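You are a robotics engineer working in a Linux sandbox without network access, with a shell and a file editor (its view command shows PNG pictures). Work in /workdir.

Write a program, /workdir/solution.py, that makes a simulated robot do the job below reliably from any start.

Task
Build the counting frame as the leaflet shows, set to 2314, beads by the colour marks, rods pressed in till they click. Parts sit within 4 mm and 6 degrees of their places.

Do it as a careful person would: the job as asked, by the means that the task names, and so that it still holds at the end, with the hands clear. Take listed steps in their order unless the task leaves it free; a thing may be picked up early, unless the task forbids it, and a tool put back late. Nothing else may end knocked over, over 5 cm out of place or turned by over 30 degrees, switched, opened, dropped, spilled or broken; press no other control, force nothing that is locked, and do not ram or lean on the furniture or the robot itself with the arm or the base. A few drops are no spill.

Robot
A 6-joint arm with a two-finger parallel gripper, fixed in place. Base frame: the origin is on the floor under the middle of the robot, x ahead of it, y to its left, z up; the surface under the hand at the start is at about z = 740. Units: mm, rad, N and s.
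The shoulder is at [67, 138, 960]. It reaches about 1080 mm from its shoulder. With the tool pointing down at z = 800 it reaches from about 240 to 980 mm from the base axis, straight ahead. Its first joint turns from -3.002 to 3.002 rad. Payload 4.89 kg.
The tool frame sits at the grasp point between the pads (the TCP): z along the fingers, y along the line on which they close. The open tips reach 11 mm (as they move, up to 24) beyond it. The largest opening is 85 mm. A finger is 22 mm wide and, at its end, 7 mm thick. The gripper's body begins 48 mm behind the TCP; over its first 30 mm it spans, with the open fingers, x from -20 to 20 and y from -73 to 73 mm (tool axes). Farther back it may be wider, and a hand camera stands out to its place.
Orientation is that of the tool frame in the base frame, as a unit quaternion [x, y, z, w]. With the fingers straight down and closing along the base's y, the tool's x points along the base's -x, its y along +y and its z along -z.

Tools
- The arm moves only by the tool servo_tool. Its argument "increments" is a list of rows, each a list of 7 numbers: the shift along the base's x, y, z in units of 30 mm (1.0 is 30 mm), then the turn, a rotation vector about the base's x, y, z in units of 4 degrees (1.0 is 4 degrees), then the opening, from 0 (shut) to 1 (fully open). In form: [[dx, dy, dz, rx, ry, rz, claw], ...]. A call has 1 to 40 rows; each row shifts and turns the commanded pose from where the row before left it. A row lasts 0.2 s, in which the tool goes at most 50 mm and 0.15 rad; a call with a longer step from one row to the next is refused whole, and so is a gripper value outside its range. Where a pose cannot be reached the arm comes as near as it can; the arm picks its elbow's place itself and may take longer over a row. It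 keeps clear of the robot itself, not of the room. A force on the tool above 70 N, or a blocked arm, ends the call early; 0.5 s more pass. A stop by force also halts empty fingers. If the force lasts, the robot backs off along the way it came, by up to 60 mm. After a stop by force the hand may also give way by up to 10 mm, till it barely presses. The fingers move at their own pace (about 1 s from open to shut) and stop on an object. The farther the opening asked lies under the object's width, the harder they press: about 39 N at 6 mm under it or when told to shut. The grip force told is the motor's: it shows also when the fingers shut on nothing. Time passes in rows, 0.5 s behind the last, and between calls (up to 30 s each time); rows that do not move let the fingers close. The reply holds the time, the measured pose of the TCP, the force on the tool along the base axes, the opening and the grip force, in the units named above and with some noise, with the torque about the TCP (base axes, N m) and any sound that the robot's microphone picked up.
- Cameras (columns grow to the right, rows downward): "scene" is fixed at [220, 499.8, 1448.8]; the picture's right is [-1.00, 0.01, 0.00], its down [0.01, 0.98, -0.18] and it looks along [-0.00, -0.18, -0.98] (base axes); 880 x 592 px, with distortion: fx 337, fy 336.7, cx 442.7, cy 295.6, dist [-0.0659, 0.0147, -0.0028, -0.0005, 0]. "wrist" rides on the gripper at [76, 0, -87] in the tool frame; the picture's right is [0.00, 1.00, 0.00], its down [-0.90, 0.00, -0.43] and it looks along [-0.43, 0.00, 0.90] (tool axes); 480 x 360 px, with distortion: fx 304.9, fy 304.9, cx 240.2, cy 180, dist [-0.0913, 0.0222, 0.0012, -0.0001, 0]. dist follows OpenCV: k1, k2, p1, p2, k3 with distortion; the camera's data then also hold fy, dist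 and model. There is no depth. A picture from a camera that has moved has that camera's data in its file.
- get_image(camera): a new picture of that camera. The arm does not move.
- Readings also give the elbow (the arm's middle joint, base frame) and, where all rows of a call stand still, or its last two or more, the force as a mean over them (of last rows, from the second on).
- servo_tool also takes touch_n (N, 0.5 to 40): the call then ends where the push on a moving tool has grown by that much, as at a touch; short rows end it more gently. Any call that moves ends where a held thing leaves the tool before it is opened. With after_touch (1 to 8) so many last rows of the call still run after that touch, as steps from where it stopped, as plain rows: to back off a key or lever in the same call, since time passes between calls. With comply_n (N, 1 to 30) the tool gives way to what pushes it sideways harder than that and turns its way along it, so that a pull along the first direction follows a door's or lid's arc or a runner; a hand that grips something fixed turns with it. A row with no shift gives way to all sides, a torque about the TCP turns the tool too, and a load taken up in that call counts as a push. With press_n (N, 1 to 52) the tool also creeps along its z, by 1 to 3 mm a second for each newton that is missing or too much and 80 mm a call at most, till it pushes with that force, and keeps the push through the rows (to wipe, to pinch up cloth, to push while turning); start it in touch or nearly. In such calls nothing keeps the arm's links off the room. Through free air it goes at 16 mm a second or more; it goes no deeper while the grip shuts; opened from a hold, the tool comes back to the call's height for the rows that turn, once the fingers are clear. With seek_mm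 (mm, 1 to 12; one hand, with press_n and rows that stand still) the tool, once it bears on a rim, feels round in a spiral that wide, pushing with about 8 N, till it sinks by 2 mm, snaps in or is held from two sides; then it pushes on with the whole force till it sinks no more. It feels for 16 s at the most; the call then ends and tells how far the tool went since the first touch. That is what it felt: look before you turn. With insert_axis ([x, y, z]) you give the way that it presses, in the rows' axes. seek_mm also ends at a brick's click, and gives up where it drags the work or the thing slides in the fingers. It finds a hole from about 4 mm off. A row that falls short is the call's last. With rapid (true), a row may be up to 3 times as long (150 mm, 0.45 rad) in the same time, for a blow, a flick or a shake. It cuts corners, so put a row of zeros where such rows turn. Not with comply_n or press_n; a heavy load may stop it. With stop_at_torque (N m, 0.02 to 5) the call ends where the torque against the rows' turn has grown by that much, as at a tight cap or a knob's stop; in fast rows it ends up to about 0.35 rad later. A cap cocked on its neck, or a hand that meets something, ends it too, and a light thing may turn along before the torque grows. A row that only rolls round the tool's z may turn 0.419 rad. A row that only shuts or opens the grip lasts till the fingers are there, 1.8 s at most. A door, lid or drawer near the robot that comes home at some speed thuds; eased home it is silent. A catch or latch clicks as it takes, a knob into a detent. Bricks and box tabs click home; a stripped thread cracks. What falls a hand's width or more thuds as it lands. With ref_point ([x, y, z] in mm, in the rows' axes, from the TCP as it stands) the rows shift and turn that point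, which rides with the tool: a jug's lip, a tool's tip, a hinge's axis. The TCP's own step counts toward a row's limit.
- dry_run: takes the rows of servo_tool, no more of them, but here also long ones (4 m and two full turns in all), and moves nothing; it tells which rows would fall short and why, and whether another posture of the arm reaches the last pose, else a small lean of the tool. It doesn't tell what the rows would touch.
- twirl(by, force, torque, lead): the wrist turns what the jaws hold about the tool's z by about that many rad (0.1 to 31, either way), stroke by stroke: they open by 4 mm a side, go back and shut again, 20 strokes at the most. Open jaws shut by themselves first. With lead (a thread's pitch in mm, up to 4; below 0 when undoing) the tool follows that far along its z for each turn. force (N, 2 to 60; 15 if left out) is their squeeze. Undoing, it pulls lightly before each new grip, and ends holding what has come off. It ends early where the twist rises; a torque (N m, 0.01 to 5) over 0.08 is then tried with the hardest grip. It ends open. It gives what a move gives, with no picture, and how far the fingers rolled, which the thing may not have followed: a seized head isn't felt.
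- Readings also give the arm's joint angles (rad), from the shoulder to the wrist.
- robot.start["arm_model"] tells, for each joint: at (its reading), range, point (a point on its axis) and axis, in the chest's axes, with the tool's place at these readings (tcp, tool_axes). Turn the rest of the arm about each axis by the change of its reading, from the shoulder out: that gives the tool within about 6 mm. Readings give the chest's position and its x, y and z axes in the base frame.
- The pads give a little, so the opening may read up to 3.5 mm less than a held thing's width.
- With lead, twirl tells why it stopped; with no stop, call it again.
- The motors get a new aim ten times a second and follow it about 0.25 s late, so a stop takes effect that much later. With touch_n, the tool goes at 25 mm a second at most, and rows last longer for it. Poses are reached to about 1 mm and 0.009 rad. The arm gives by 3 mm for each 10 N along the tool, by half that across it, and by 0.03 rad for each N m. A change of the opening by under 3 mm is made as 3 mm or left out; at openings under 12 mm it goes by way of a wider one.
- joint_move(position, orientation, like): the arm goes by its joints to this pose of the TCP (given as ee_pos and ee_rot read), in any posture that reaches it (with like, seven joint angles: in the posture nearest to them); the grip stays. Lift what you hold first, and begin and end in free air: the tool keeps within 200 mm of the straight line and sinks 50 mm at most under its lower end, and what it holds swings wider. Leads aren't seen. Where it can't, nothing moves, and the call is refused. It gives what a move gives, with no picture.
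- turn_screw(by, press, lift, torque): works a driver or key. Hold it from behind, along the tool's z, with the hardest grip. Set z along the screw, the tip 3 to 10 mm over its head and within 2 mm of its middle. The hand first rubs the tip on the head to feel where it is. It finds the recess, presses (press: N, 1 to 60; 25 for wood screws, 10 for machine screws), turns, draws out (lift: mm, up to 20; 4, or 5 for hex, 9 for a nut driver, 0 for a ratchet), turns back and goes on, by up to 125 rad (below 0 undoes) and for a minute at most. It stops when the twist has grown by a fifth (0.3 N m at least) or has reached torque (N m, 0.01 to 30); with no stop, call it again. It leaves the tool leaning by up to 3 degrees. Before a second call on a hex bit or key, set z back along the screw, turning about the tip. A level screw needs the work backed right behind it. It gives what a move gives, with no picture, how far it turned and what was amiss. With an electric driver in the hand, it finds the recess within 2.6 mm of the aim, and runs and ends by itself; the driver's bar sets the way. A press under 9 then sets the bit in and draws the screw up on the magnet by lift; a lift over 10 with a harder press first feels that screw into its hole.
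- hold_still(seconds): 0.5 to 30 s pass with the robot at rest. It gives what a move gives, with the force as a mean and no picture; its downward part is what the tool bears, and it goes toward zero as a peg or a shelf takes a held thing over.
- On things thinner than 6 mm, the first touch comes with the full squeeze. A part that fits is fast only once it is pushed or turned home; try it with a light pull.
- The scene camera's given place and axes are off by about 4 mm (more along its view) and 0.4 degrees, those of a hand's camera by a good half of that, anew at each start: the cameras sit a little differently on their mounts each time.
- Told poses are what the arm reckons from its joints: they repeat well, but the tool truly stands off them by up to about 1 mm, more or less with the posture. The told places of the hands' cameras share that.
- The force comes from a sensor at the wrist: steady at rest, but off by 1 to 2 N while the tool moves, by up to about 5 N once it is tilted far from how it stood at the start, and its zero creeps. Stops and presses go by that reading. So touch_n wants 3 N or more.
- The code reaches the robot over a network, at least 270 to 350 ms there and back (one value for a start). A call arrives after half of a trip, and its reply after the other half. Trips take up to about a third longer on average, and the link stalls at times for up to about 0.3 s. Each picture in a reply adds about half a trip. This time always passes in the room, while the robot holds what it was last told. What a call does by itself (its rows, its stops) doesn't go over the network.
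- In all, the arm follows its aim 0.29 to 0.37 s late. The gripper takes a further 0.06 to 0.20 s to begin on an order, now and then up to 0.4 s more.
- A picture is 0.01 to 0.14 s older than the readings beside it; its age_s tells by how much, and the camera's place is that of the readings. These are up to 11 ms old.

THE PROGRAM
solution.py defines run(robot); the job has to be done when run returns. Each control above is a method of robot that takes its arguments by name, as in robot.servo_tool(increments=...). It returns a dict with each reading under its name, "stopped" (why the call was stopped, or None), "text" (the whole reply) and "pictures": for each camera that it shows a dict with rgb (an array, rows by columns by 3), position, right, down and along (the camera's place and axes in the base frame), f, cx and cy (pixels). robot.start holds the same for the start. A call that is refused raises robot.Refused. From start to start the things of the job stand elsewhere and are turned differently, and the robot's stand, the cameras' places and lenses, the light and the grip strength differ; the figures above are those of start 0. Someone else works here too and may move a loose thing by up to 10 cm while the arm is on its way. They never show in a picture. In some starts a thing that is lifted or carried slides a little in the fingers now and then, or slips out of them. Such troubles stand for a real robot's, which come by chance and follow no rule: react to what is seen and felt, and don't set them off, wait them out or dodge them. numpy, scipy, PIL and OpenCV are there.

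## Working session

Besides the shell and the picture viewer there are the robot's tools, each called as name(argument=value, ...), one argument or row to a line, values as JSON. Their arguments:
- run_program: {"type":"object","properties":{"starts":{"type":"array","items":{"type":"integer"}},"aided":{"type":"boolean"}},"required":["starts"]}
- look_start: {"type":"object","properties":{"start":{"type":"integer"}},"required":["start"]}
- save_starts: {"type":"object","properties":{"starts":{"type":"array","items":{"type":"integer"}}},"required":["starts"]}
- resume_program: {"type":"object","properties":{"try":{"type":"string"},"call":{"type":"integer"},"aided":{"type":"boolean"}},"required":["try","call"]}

Start 0 reads:
clock: 0.0
ee_pos: [549.5, 109.2, 1006.5]
ee_rot: [0.0, 1.0, 0.0, 0.0]
force: [0.0, 0.0, 0.0]
wrist_torque: [0.0, 0.0, 0.0]
width: 85.1
grip_force: 0.2
joint angles: [-0.051, 0.037, 0.0, 1.888, 1.927, 1.571, -0.052]
elbow: [76.1, 5.9, 1384.8]
chest position: [-0.1, -0.0, 960.1]
chest axes: [[1.0, 0.0002, 0.0], [-0.0002, 1.0, 0.0], [0.0, 0.0, 1.0]]
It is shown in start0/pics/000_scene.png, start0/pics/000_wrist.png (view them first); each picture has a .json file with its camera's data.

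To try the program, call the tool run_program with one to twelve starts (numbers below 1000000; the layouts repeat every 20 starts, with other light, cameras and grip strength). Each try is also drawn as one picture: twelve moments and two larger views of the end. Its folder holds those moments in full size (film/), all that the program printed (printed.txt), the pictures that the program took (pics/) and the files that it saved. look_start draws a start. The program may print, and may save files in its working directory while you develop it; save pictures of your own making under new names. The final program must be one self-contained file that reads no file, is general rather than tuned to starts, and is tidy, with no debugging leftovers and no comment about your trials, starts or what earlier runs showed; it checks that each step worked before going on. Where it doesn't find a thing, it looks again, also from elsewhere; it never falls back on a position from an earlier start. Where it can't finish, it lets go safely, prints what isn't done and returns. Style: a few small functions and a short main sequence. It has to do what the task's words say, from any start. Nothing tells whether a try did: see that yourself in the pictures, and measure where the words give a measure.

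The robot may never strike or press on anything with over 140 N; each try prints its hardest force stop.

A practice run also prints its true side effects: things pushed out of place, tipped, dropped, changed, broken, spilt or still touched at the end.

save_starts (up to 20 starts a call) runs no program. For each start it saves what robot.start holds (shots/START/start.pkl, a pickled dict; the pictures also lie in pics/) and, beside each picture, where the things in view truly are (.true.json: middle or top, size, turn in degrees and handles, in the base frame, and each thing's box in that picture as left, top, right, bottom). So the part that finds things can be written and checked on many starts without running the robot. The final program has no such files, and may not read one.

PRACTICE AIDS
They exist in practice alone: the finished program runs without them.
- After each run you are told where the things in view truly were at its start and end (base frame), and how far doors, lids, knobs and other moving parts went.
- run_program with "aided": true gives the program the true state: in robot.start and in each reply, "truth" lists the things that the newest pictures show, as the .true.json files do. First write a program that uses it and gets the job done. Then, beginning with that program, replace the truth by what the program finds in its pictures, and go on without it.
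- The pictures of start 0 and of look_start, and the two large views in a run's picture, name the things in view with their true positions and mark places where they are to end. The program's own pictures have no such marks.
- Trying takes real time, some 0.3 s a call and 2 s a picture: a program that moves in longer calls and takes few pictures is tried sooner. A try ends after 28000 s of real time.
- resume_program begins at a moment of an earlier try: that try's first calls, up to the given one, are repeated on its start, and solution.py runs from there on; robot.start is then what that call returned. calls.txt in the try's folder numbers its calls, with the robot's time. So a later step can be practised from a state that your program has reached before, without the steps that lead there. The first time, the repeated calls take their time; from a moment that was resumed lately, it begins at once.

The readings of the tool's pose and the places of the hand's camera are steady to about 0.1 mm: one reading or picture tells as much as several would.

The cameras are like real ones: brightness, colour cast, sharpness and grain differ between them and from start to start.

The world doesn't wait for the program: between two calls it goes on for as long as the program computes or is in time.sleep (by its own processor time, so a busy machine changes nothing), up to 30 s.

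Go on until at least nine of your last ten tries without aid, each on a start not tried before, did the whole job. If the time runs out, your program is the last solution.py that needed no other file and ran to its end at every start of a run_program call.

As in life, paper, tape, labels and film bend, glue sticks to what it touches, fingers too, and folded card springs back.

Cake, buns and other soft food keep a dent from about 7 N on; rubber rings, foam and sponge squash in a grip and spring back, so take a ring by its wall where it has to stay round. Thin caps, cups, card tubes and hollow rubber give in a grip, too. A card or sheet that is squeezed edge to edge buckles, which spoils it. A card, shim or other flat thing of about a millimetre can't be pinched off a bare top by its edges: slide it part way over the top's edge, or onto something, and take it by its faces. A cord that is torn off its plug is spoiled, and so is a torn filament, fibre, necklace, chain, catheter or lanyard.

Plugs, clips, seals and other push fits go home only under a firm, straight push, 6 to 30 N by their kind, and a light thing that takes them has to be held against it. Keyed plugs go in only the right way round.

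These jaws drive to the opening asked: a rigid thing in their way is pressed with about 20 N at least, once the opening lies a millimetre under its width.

```bash
cd /workdir; ls -laR . | head -50; cat start0/pics/*.json; nproc; free -g; python3 -c "import cv2, scipy, numpy; print(cv2.__version__, scipy.__version__, numpy.__version__)"
```

```text
.:
total 16
drwxr-xr-x  4 agent agent 4096 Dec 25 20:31 .
drwxr-xr-x 22 root  root  4096 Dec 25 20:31 ..
drwxr-xr-x  2 agent agent 4096 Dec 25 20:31 pics
drwxr-xr-x  3 agent agent 4096 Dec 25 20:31 start0

./pics:
total 8
drwxr-xr-x 2 agent agent 4096 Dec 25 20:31 .
drwxr-xr-x 4 agent agent 4096 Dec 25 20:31 ..

./start0:
total 12
drwxr-xr-x 3 agent agent 4096 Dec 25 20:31 .
drwxr-xr-x 4 agent agent 4096 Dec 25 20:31 ..
drwxr-xr-x 2 agent agent 4096 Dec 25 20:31 pics

./start0/pics:
total 976
drwxr-xr-x 2 agent agent   4096 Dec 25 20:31 .
drwxr-xr-x 3 agent agent   4096 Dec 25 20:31 ..
-rw-r--r-- 1 agent agent    275 Jan  1  1970 000_scene.json
-rw-r--r-- 1 agent agent 726923 Jan  1  1970 000_scene.png
-rw-r--r-- 1 agent agent    274 Jan  1  1970 000_wrist.json
-rw-r--r-- 1 agent agent 251355 Jan  1  1970 000_wrist.png
{"position": [220.0, 499.8, 1448.8], "right": [-0.9999, 0.012, 0.0], "down": [0.0118, 0.9839, -0.1786], "along": [-0.0021, -0.1786, -0.9839], "f": 337.0, "cx": 442.7, "cy": 295.6, "fy": 336.7, "dist": [-0.0659, 0.0147, -0.0028, -0.0005, 0], "model": "radial", "age_s": 0.094}{"position": [475.0, 109.7, 1093.6], "right": [-0.0004, 1.0, -0.0006], "down": [0.9028, 0.0006, 0.4301], "along": [0.4301, -0.0004, -0.9028], "f": 304.9, "cx": 240.2, "cy": 180.0, "fy": 304.9, "dist": [-0.0913, 0.0222, 0.0012, -0.0001, 0], "model": "radial", "age_s": 0.109}2
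               total        used        free      shared  buff/cache   available
Mem:               3           0           3           0           0           3
Swap:              0           0           0
4.12.0 1.16.1 2.3.5
```

View /workdir/start0/pics/000_scene.png

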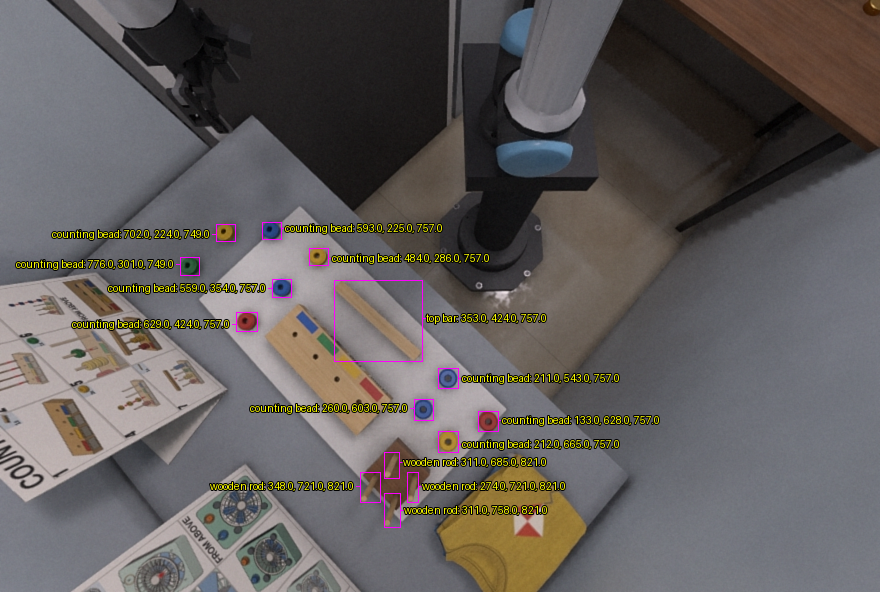

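View /workdir/start0/pics/000_wrist.png

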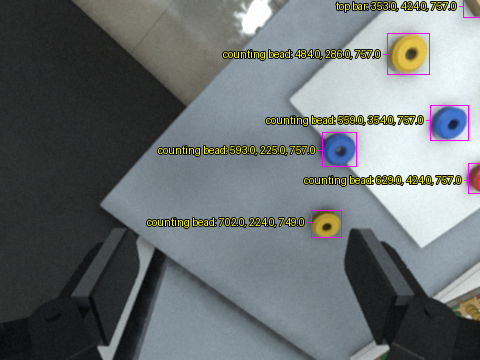

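save_starts(
  starts=[0,1,2,3,4,5,6,7,8,9,10,11,12,13,14,15,16,17,18,19],
)

```text
shots/0: start.pkl, pics/000_scene.true.json, pics/000_wrist.true.json
shots/1: start.pkl, pics/000_scene.true.json, pics/000_wrist.true.json
shots/2: start.pkl, pics/000_scene.true.json, pics/000_wrist.true.json
shots/3: start.pkl, pics/000_scene.true.json, pics/000_wrist.true.json
shots/4: start.pkl, pics/000_scene.true.json, pics/000_wrist.true.json
shots/5: start.pkl, pics/000_scene.true.json, pics/000_wrist.true.json
shots/6: start.pkl, pics/000_scene.true.json, pics/000_wrist.true.json
shots/7: start.pkl, pics/000_scene.true.json, pics/000_wrist.true.json
shots/8: start.pkl, pics/000_scene.true.json, pics/000_wrist.true.json
shots/9: start.pkl, pics/000_scene.true.json, pics/000_wrist.true.json
shots/10: start.pkl, pics/000_scene.true.json, pics/000_wrist.true.json
shots/11: start.pkl, pics/000_scene.true.json, pics/000_wrist.true.json
shots/12: start.pkl, pics/000_scene.true.json, pics/000_wrist.true.json
shots/13: start.pkl, pics/000_scene.true.json, pics/000_wrist.true.json
shots/14: start.pkl, pics/000_scene.true.json, pics/000_wrist.true.json
shots/15: start.pkl, pics/000_scene.true.json, pics/000_wrist.true.json
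shots/16: start.pkl, pics/000_scene.true.json, pics/000_wrist.true.json
shots/17: start.pkl, pics/000_scene.true.json, pics/000_wrist.true.json
shots/18: start.pkl, pics/000_scene.true.json, pics/000_wrist.true.json
shots/19: start.pkl, pics/000_scene.true.json, pics/000_wrist.true.json
```

```bash
cd /workdir; ls shots/0 shots/0/pics; cat shots/0/pics/000_scene.true.json; echo; python3 -c "
import pickle
d=pickle.load(open('shots/0/start.pkl','rb'))
for k,v in d.items():
    if k=='pictures':
        for c,p in v.items(): print(c,{a:(b if a!='rgb' else b.shape) for a,b in p.items()})
    else: print(k,v)
"
```

```text
shots/0:
pics
start.pkl

shots/0/pics:
000_scene.json
000_scene.png
000_scene.true.json
000_wrist.json
000_wrist.png
000_wrist.true.json
{"time_s": 0.0, "things": [{"name": "counting bead", "centre": [629.0, 424.0, 757.0], "size": [38.0, 36.0, 18.0], "yaw": -45.0, "tilt": 0, "foot_top_z": [748.0, 766.0], "box": [236, 312, 257, 331]}, {"name": "counting bead", "centre": [133.0, 628.0, 757.0], "size": [38.0, 36.0, 18.0], "yaw": -36.0, "tilt": 0, "foot_top_z": [748.0, 766.0], "box": [478, 411, 498, 431]}, {"name": "counting bead", "centre": [702.0, 224.0, 749.0], "size": [38.0, 36.0, 18.0], "yaw": 92.0, "tilt": 0, "foot_top_z": [740.0, 758.0], "box": [216, 224, 235, 241]}, {"name": "counting bead", "centre": [212.0, 665.0, 757.0], "size": [38.0, 36.0, 18.0], "yaw": -45.0, "tilt": 0, "foot_top_z": [748.0, 766.0], "box": [438, 431, 458, 452]}, {"name": "counting bead", "centre": [484.0, 286.0, 757.0], "size": [38.0, 36.0, 18.0], "yaw": -45.0, "tilt": 0, "foot_top_z": [748.0, 766.0], "box": [309, 248, 328, 265]}, {"name": "counting bead", "centre": [776.0, 301.0, 749.0], "size": [38.0, 36.0, 18.0], "yaw": 80.0, "tilt": 0, "foot_top_z": [740.0, 758.0], "box": [180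, 257, 199, 275]}, {"name": "counting bead", "centre": [260.0, 603.0, 757.0], "size": [38.0, 36.0, 18.0], "yaw": -45.0, "tilt": 0, "foot_top_z": [748.0, 766.0], "box": [414, 399, 433, 420]}, {"name": "counting bead", "centre": [593.0, 225.0, 757.0], "size": [38.0, 36.0, 18.0], "yaw": -153.0, "tilt": 0, "foot_top_z": [748.0, 766.0], "box": [262, 222, 281, 239]}, {"name": "counting bead", "centre": [211.0, 543.0, 757.0], "size": [38.0, 36.0, 18.0], "yaw": -45.0, "tilt": 0, "foot_top_z": [748.0, 766.0], "box": [438, 368, 458, 388]}, {"name": "counting bead", "centre": [559.0, 354.0, 757.0], "size": [38.0, 36.0, 18.0], "yaw": -45.0, "tilt": 0, "foot_top_z": [748.0, 766.0], "box": [272, 279, 291, 297]}, {"name": "top bar", "centre": [353.0, 424.0, 757.0], "size": [224.0, 24.0, 18.0], "yaw": -42.0, "tilt": 0, "foot_top_z": [748.0, 766.0], "box": [334, 280, 422, 361]}, {"name": "wooden rod", "centre": [274.0, 721.0, 821.0], "size": [10.0, 10.0, 130.0], "yaw": -135.0, "tilt": 0, "foot_top_z": [756.0, 886.0], "box": [407, 472, 418, 502]}, {"name": "wooden rod", "centre": [311.0, 758.0, 821.0], "size": [10.0, 10.0, 130.0], "yaw": -135.0, "tilt": 0, "foot_top_z": [756.0, 886.0], "box": [384, 493, 400, 527]}, {"name": "wooden rod", "centre": [311.0, 685.0, 821.0], "size": [10.0, 10.0, 130.0], "yaw": -135.0, "tilt": 0, "foot_top_z": [756.0, 886.0], "box": [384, 452, 399, 478]}, {"name": "wooden rod", "centre": [348.0, 721.0, 821.0], "size": [10.0, 10.0, 130.0], "yaw": -135.0, "tilt": 0, "foot_top_z": [756.0, 886.0], "box": [360, 472, 380, 502]}]}
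stopped None
text clock: 0.0
ee_pos: [549.5, 109.2, 1006.5]
ee_rot: [0.0, 1.0, 0.0, 0.0]
force: [0.0, 0.0, 0.0]
wrist_torque: [0.0, 0.0, 0.0]
width: 85.1
grip_force: 0.2
joint angles: [-0.051, 0.037, 0.0, 1.888, 1.927, 1.571, -0.052]
elbow: [76.1, 5.9, 1384.8]
chest position: [-0.1, -0.0, 960.1]
chest axes: [[1.0, 0.0002, 0.0], [-0.0002, 1.0, 0.0], [0.0, 0.0, 1.0]]
clock 0.0
ee_pos [549.5, 109.2, 1006.5]
ee_rot [0.0, 1.0, 0.0, 0.0]
force [0.0, 0.0, 0.0]
wrist_torque [0.0, 0.0, 0.0]
width 85.1
grip_force 0.2
joint angles [-0.051, 0.037, 0.0, 1.888, 1.927, 1.571, -0.052]
elbow [76.1, 5.9, 1384.8]
chest position [-0.1, -0.0, 960.1]
chest axes [[1.0, 0.0002, 0.0], [-0.0002, 1.0, 0.0], [0.0, 0.0, 1.0]]
scene {'position': array([ 220. ,  499.8, 1448.8]), 'right': array([-0.9999,  0.012 ,  0.    ]), 'down': array([ 0.0118,  0.9839, -0.1786]), 'along': array([-0.0021, -0.1786, -0.9839]), 'f': 337.0, 'cx': 442.7, 'cy': 295.6, 'fy': 336.7, 'dist': array([-0.0659,  0.0147, -0.0028, -0.0005,  0.    ]), 'model': 'radial', 'age_s': 0.094, 'rgb': (592, 880, 3)}
wrist {'position': array([ 475. ,  109.7, 1093.6]), 'right': array([-4.e-04,  1.e+00, -6.e-04]), 'down': array([9.028e-01, 6.000e-04, 4.301e-01]), 'along': array([ 4.301e-01, -4.000e-04, -9.028e-01]), 'f': 304.9, 'cx': 240.2, 'cy': 180.0, 'fy': 304.9, 'dist': array([-0.0913,  0.0222,  0.0012, -0.0001,  0.    ]), 'model': 'radial', 'age_s': 0.109, 'rgb': (360, 480, 3)}
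arm_model {'at': [-0.05131, 0.03718, 0.0, 1.8888, 1.92632, 1.57097, -0.05166], 'range': [[-2.96706, 2.96706], [-1.65806, 1.95477], [0.0, 0.0], [0.03491, 2.86234], [-1.15192, 4.76475], [-2.96706, 2.96706], [-3.05433, 3.05433]], 'point': [[60.0, 0.0, 0.0], [67.1, 137.8, 0.0], [67.1, 137.8, 0.0], [76.1, 6.2, 424.7], [443.2, -12.7, 288.4], [449.7, 114.2, 288.4], [549.6, 109.0, 188.5]], 'axis': [[0.0, 0.0, 1.0], [0.0513, 0.9987, 0.0], [0.0, 0.0, 0.0], [0.0513, 0.9987, 0.0], [-0.0513, -0.9987, 0.0], [-0.9987, 0.0513, -0.0005], [0.0005, -0.0003, -1.0]], 'slides': [False, False, False, False, False, False, False], 'tcp': [549.7, 109.0, 46.4], 'tool_axes': [[-1.0, -0.0004, -0.0005], [-0.0004, 1.0, -0.0003], [0.0005, -0.0003, -1.0]]}
```

```bash
cd /workdir; mkdir -p dev; python3 -c "
from PIL import Image
import numpy as np
for g in range(5):
    im=Image.new('RGB',(1760,1184))
    for i in range(4):
        im.paste(Image.open(f'shots/{g*4+i}/pics/000_scene.png'),((i%2)*880,(i//2)*592))
    im.save(f'dev/sc{g}.png')
"
```

```text
(no output)
```

View /workdir/dev/sc0.png

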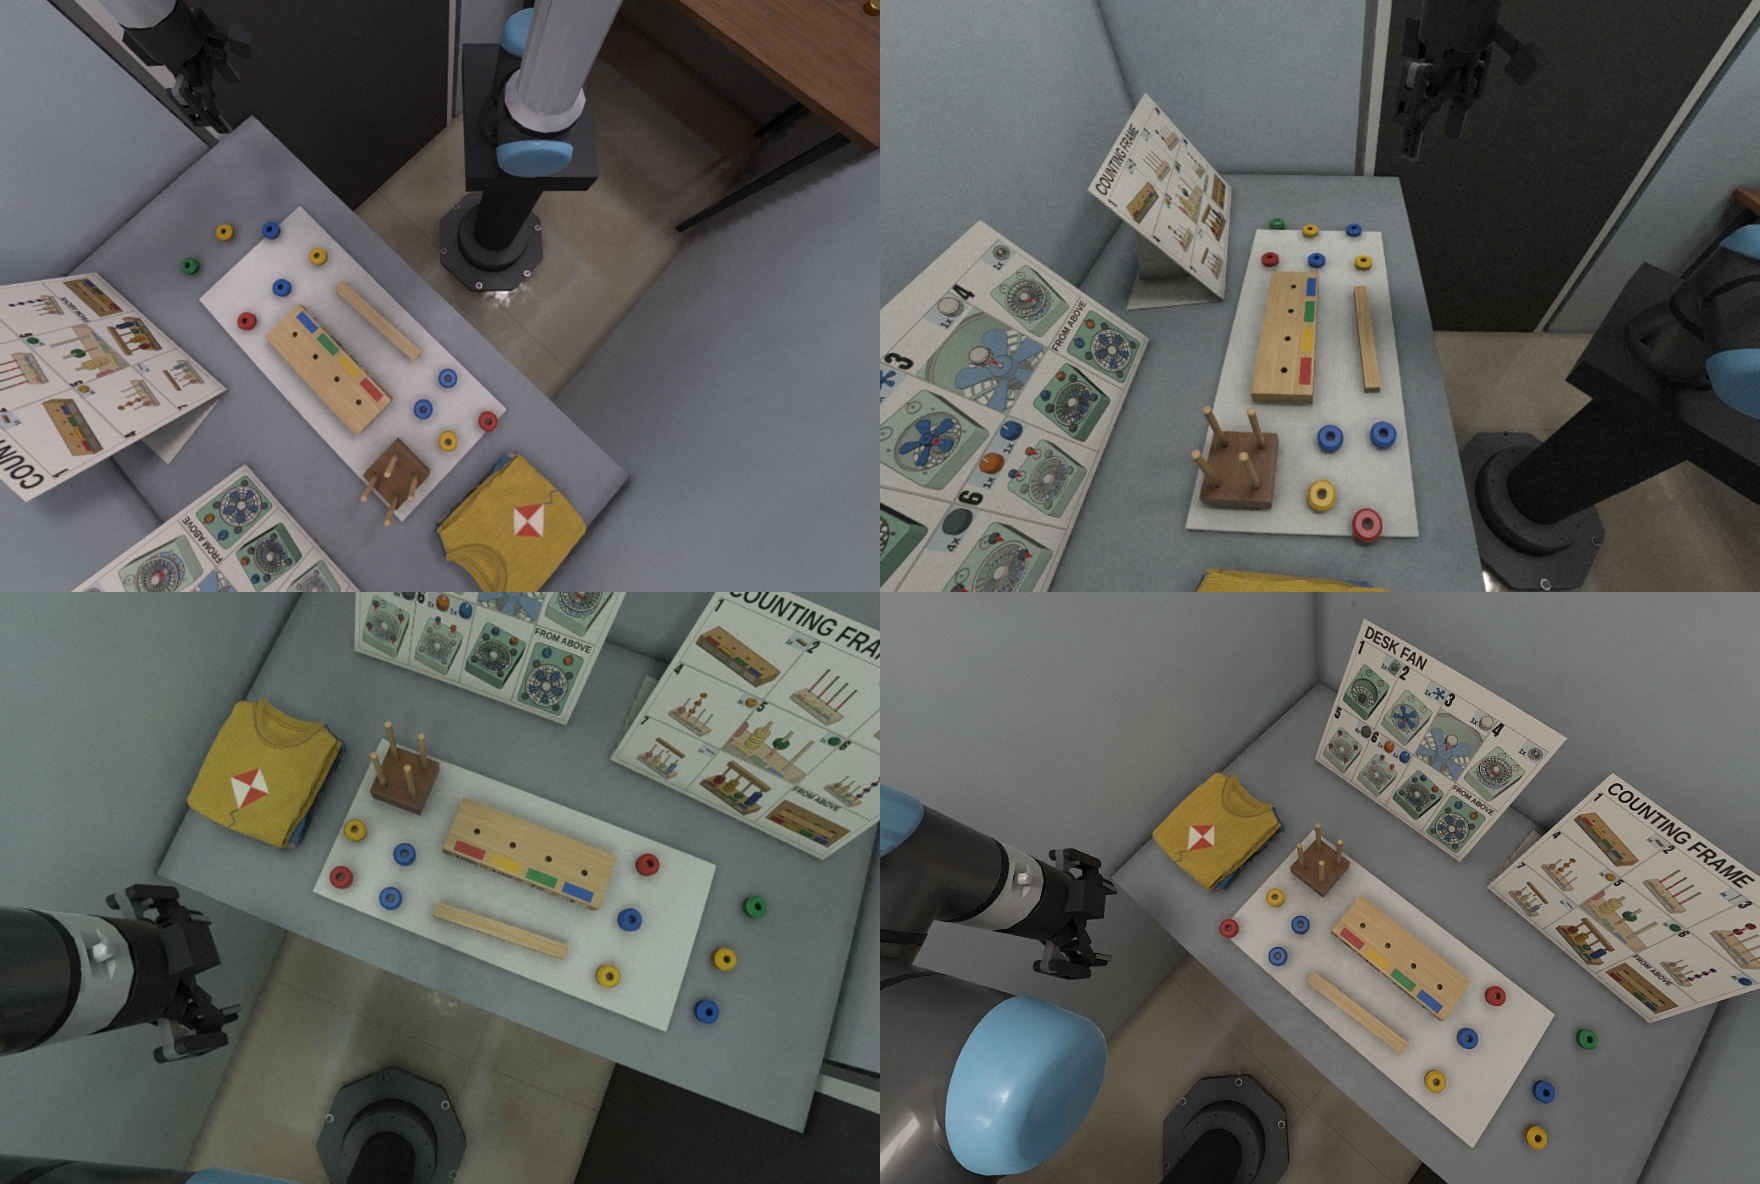

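View /workdir/dev/sc1.png

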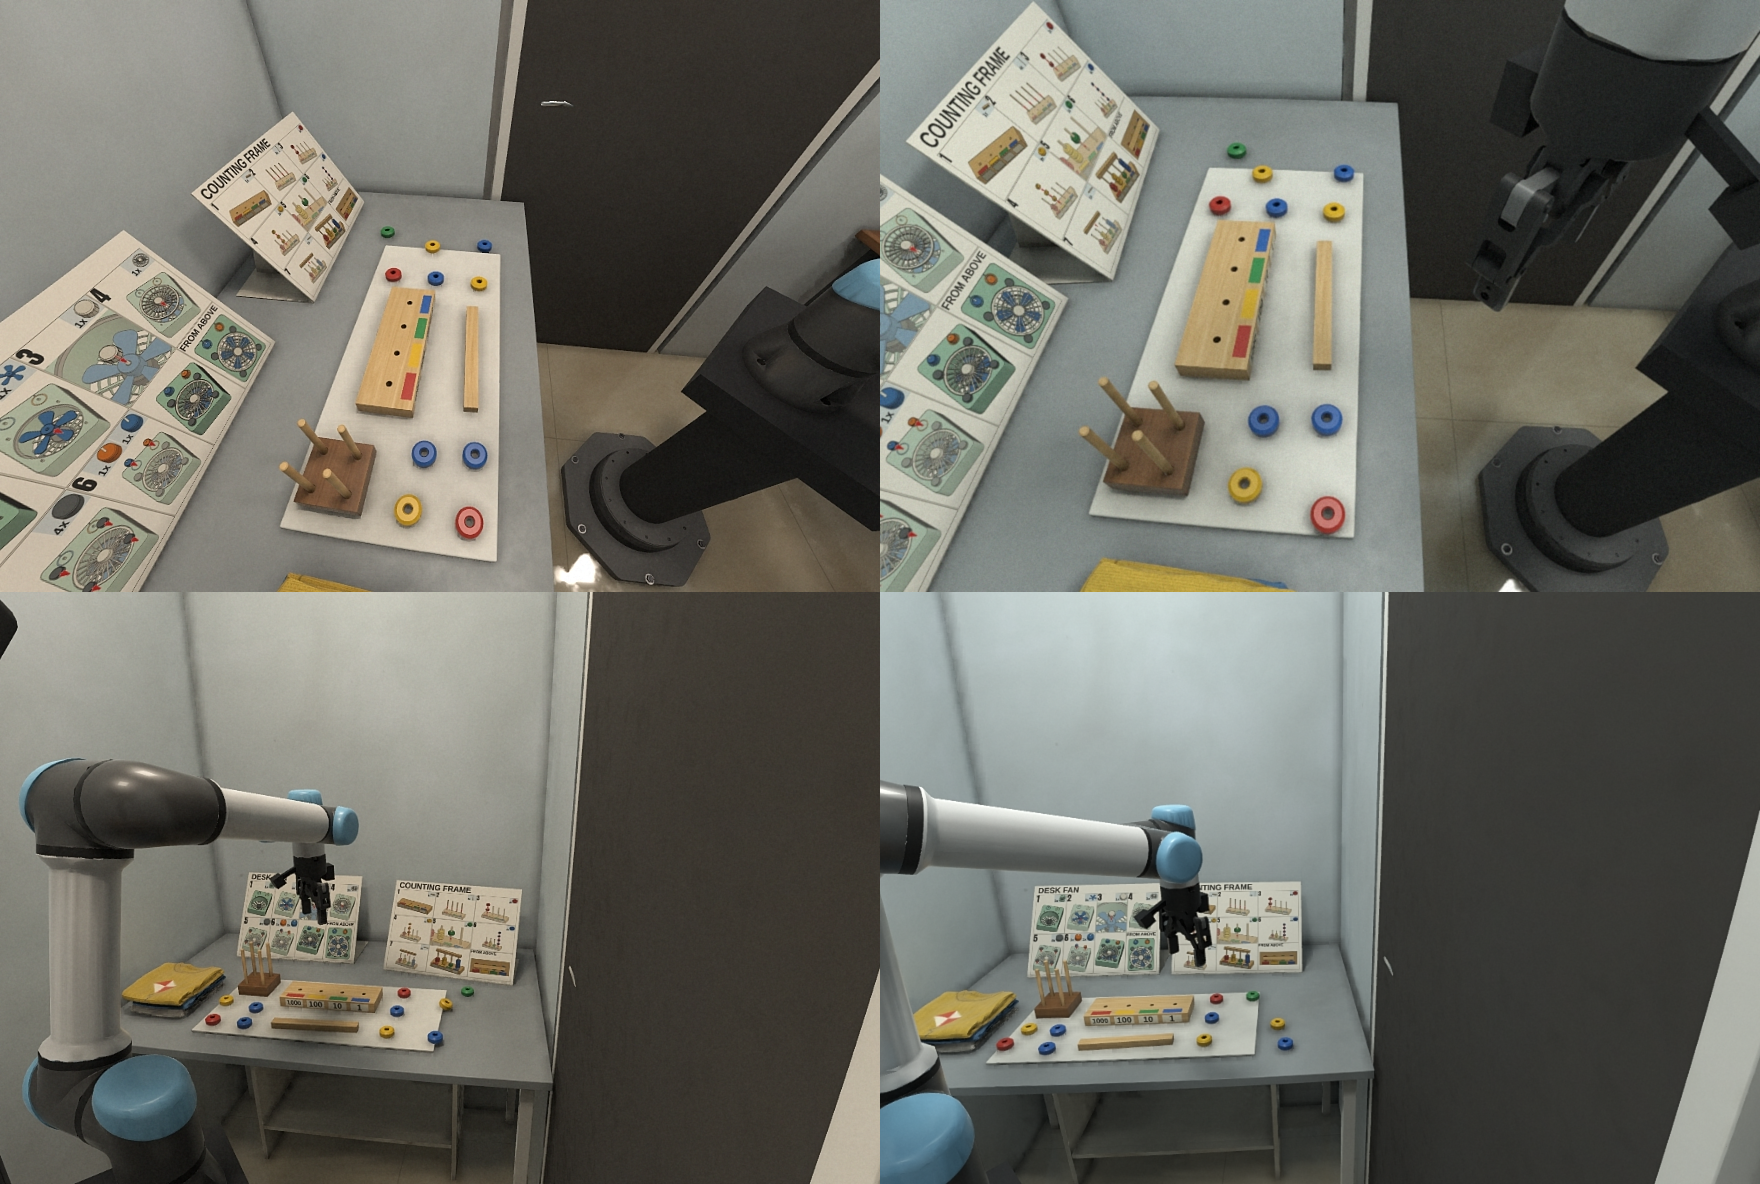

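View /workdir/dev/sc2.png

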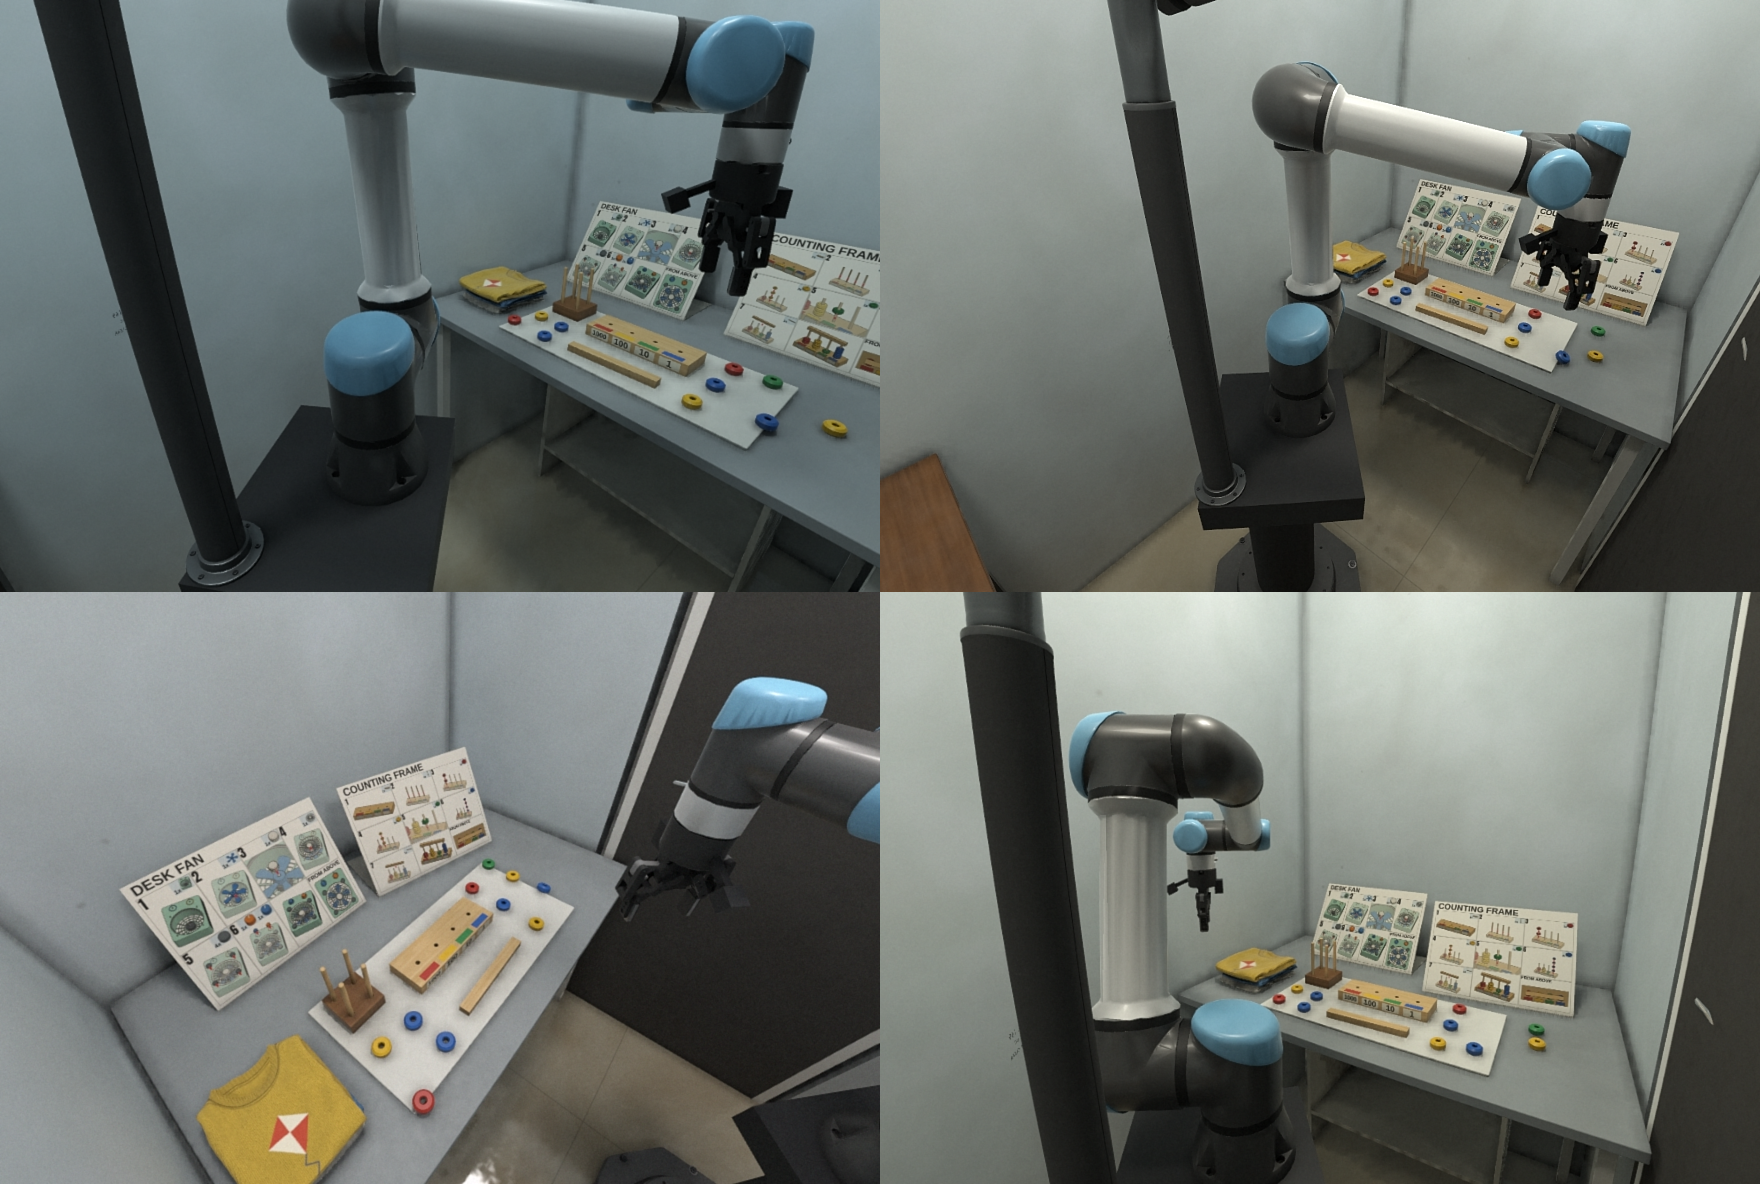

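View /workdir/dev/sc3.png

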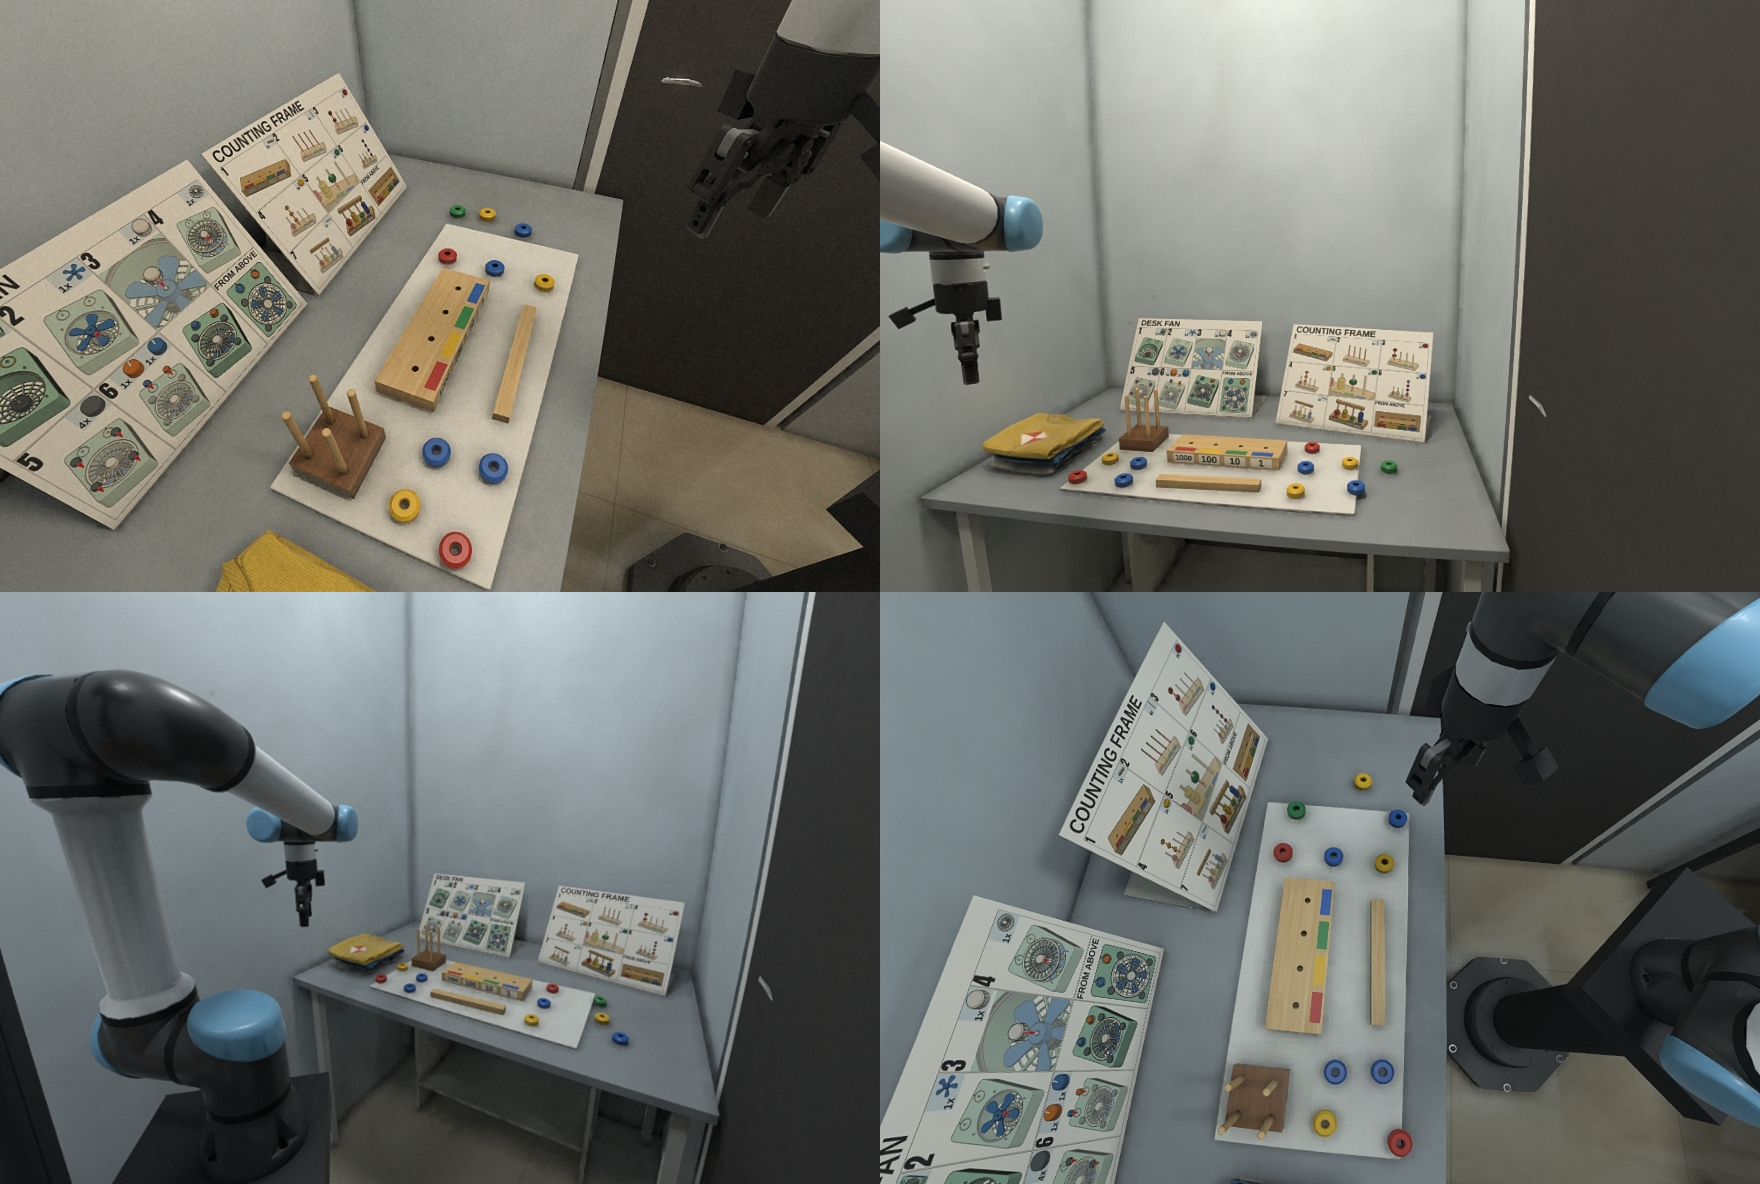

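View /workdir/dev/sc4.png

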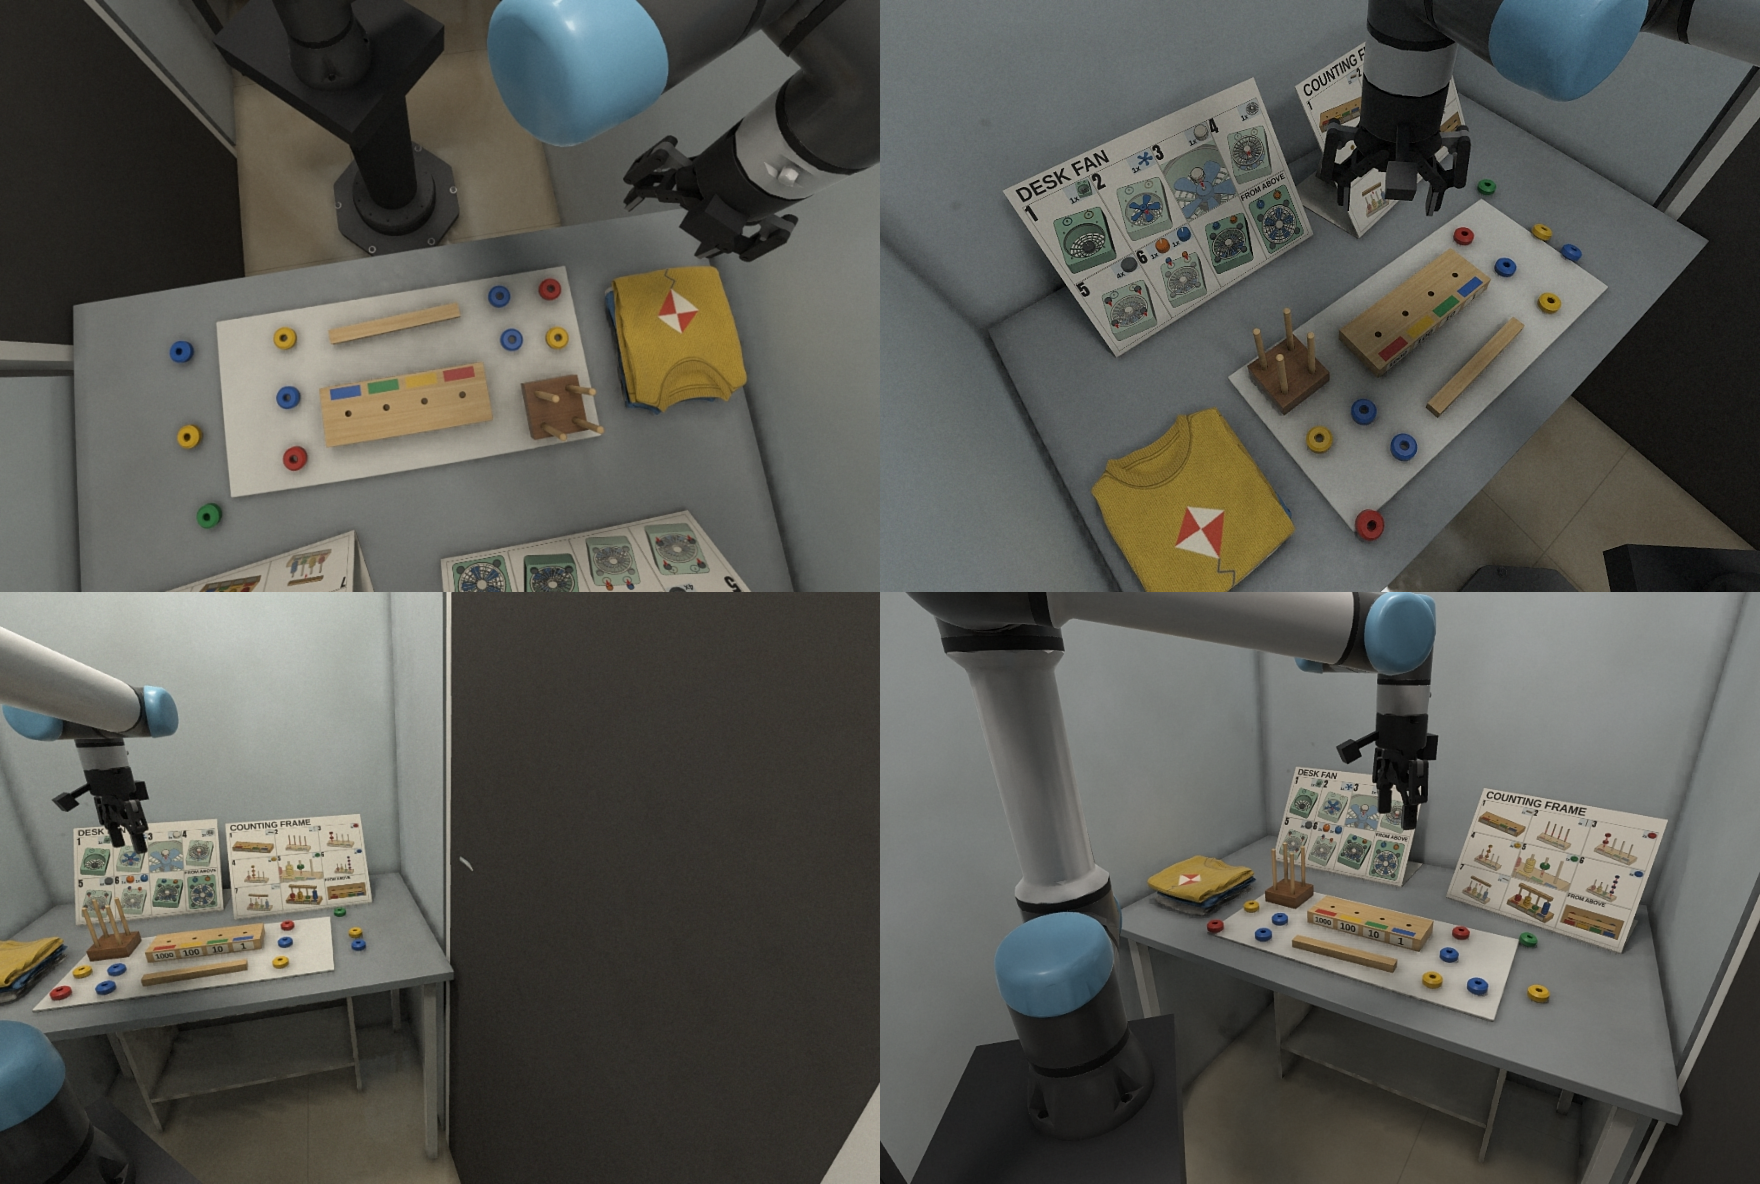

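```bash
cd /workdir; python3 -c "
import pickle, json, numpy as np
np.set_printoptions(precision=2,suppress=True,linewidth=200)
for s in range(20):
    d=pickle.load(open(f'shots/{s}/start.pkl','rb'))
    t=json.load(open(f'shots/{s}/pics/000_scene.true.json'))['things']
    p=d['pictures']['scene']; w=d['pictures']['wrist']
    print(s,d['ee_pos'],d['ee_rot'],d['joint angles'],'chest',d['chest position'])
    print('   cam',p['position'],p['along'],p['f'],p['rgb'].shape,'wrist',w['position']-d['ee_pos'],w['along'],w['f'],w['rgb'].shape)
    print('   ',[ (x['name'][:3],x['centre'],x['yaw']) for x in t if x['name']!='counting bead'][:2], len(t), sorted(set((x['centre'][2],x['tilt']) for x in t if x['name']=='counting bead')), set(x['name'] for x in t))
"
```

```text
0 [549.5, 109.2, 1006.5] [0.0, 1.0, 0.0, 0.0] [-0.051, 0.037, 0.0, 1.888, 1.927, 1.571, -0.052] chest [-0.1, -0.0, 960.1]
   cam [ 220.   499.8 1448.8] [-0.   -0.18 -0.98] 337.0 (592, 880, 3) wrist [-74.5   0.5  87.1] [ 0.43 -0.   -0.9 ] 304.9 (360, 480, 3)
    [('top', [353.0, 424.0, 757.0], -42.0), ('woo', [274.0, 721.0, 821.0], -135.0)] 15 [(749.0, 0), (757.0, 0)] {'counting bead', 'wooden rod', 'top bar'}
1 [451.7, 244.1, 1091.4] [0.0, 1.0, 0.0, 0.001] [0.264, -0.113, 0.0, 1.81, 1.7, 1.571, 0.262] chest [0.1, 0.0, 960.1]
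   cam [ 220.6  649.4 1289.1] [ 0.5  -0.47 -0.73] 370.4 (592, 880, 3) wrist [-76.8  -1.   86.7] [ 0.43 -0.   -0.9 ] 304.9 (360, 480, 3)
    [('top', [460.0, 318.0, 757.0], -42.0), ('woo', [380.0, 615.0, 821.0], -135.0)] 16 [(753.0, 17), (757.0, 0)] {'counting frame base', 'counting bead', 'wooden rod', 'top bar'}
2 [185.1, 572.9, 1036.7] [-0.001, 1.0, 0.0, 0.0] [1.126, 0.215, 0.0, 1.604, 1.82, 1.571, 1.124] chest [-0.1, 0.1, 960.0]
   cam [ 400.1  500.2 1448.8] [ 0.06  0.15 -0.99] 415.1 (592, 880, 3) wrist [-77.1   0.7  87.2] [ 0.43  0.   -0.9 ] 304.9 (360, 480, 3)Traceback (most recent call last):
  File "<string>", line 10, in <module>
    print('   ',[ (x['name'][:3],x['centre'],x['yaw']) for x in t if x['name']!='counting bead'][:2], len(t), sorted(set((x['centre'][2],x['tilt']) for x in t if x['name']=='counting bead')), set(x['name'] for x in t))
                                             ~^^^^^^^
KeyError: 'yaw'
```

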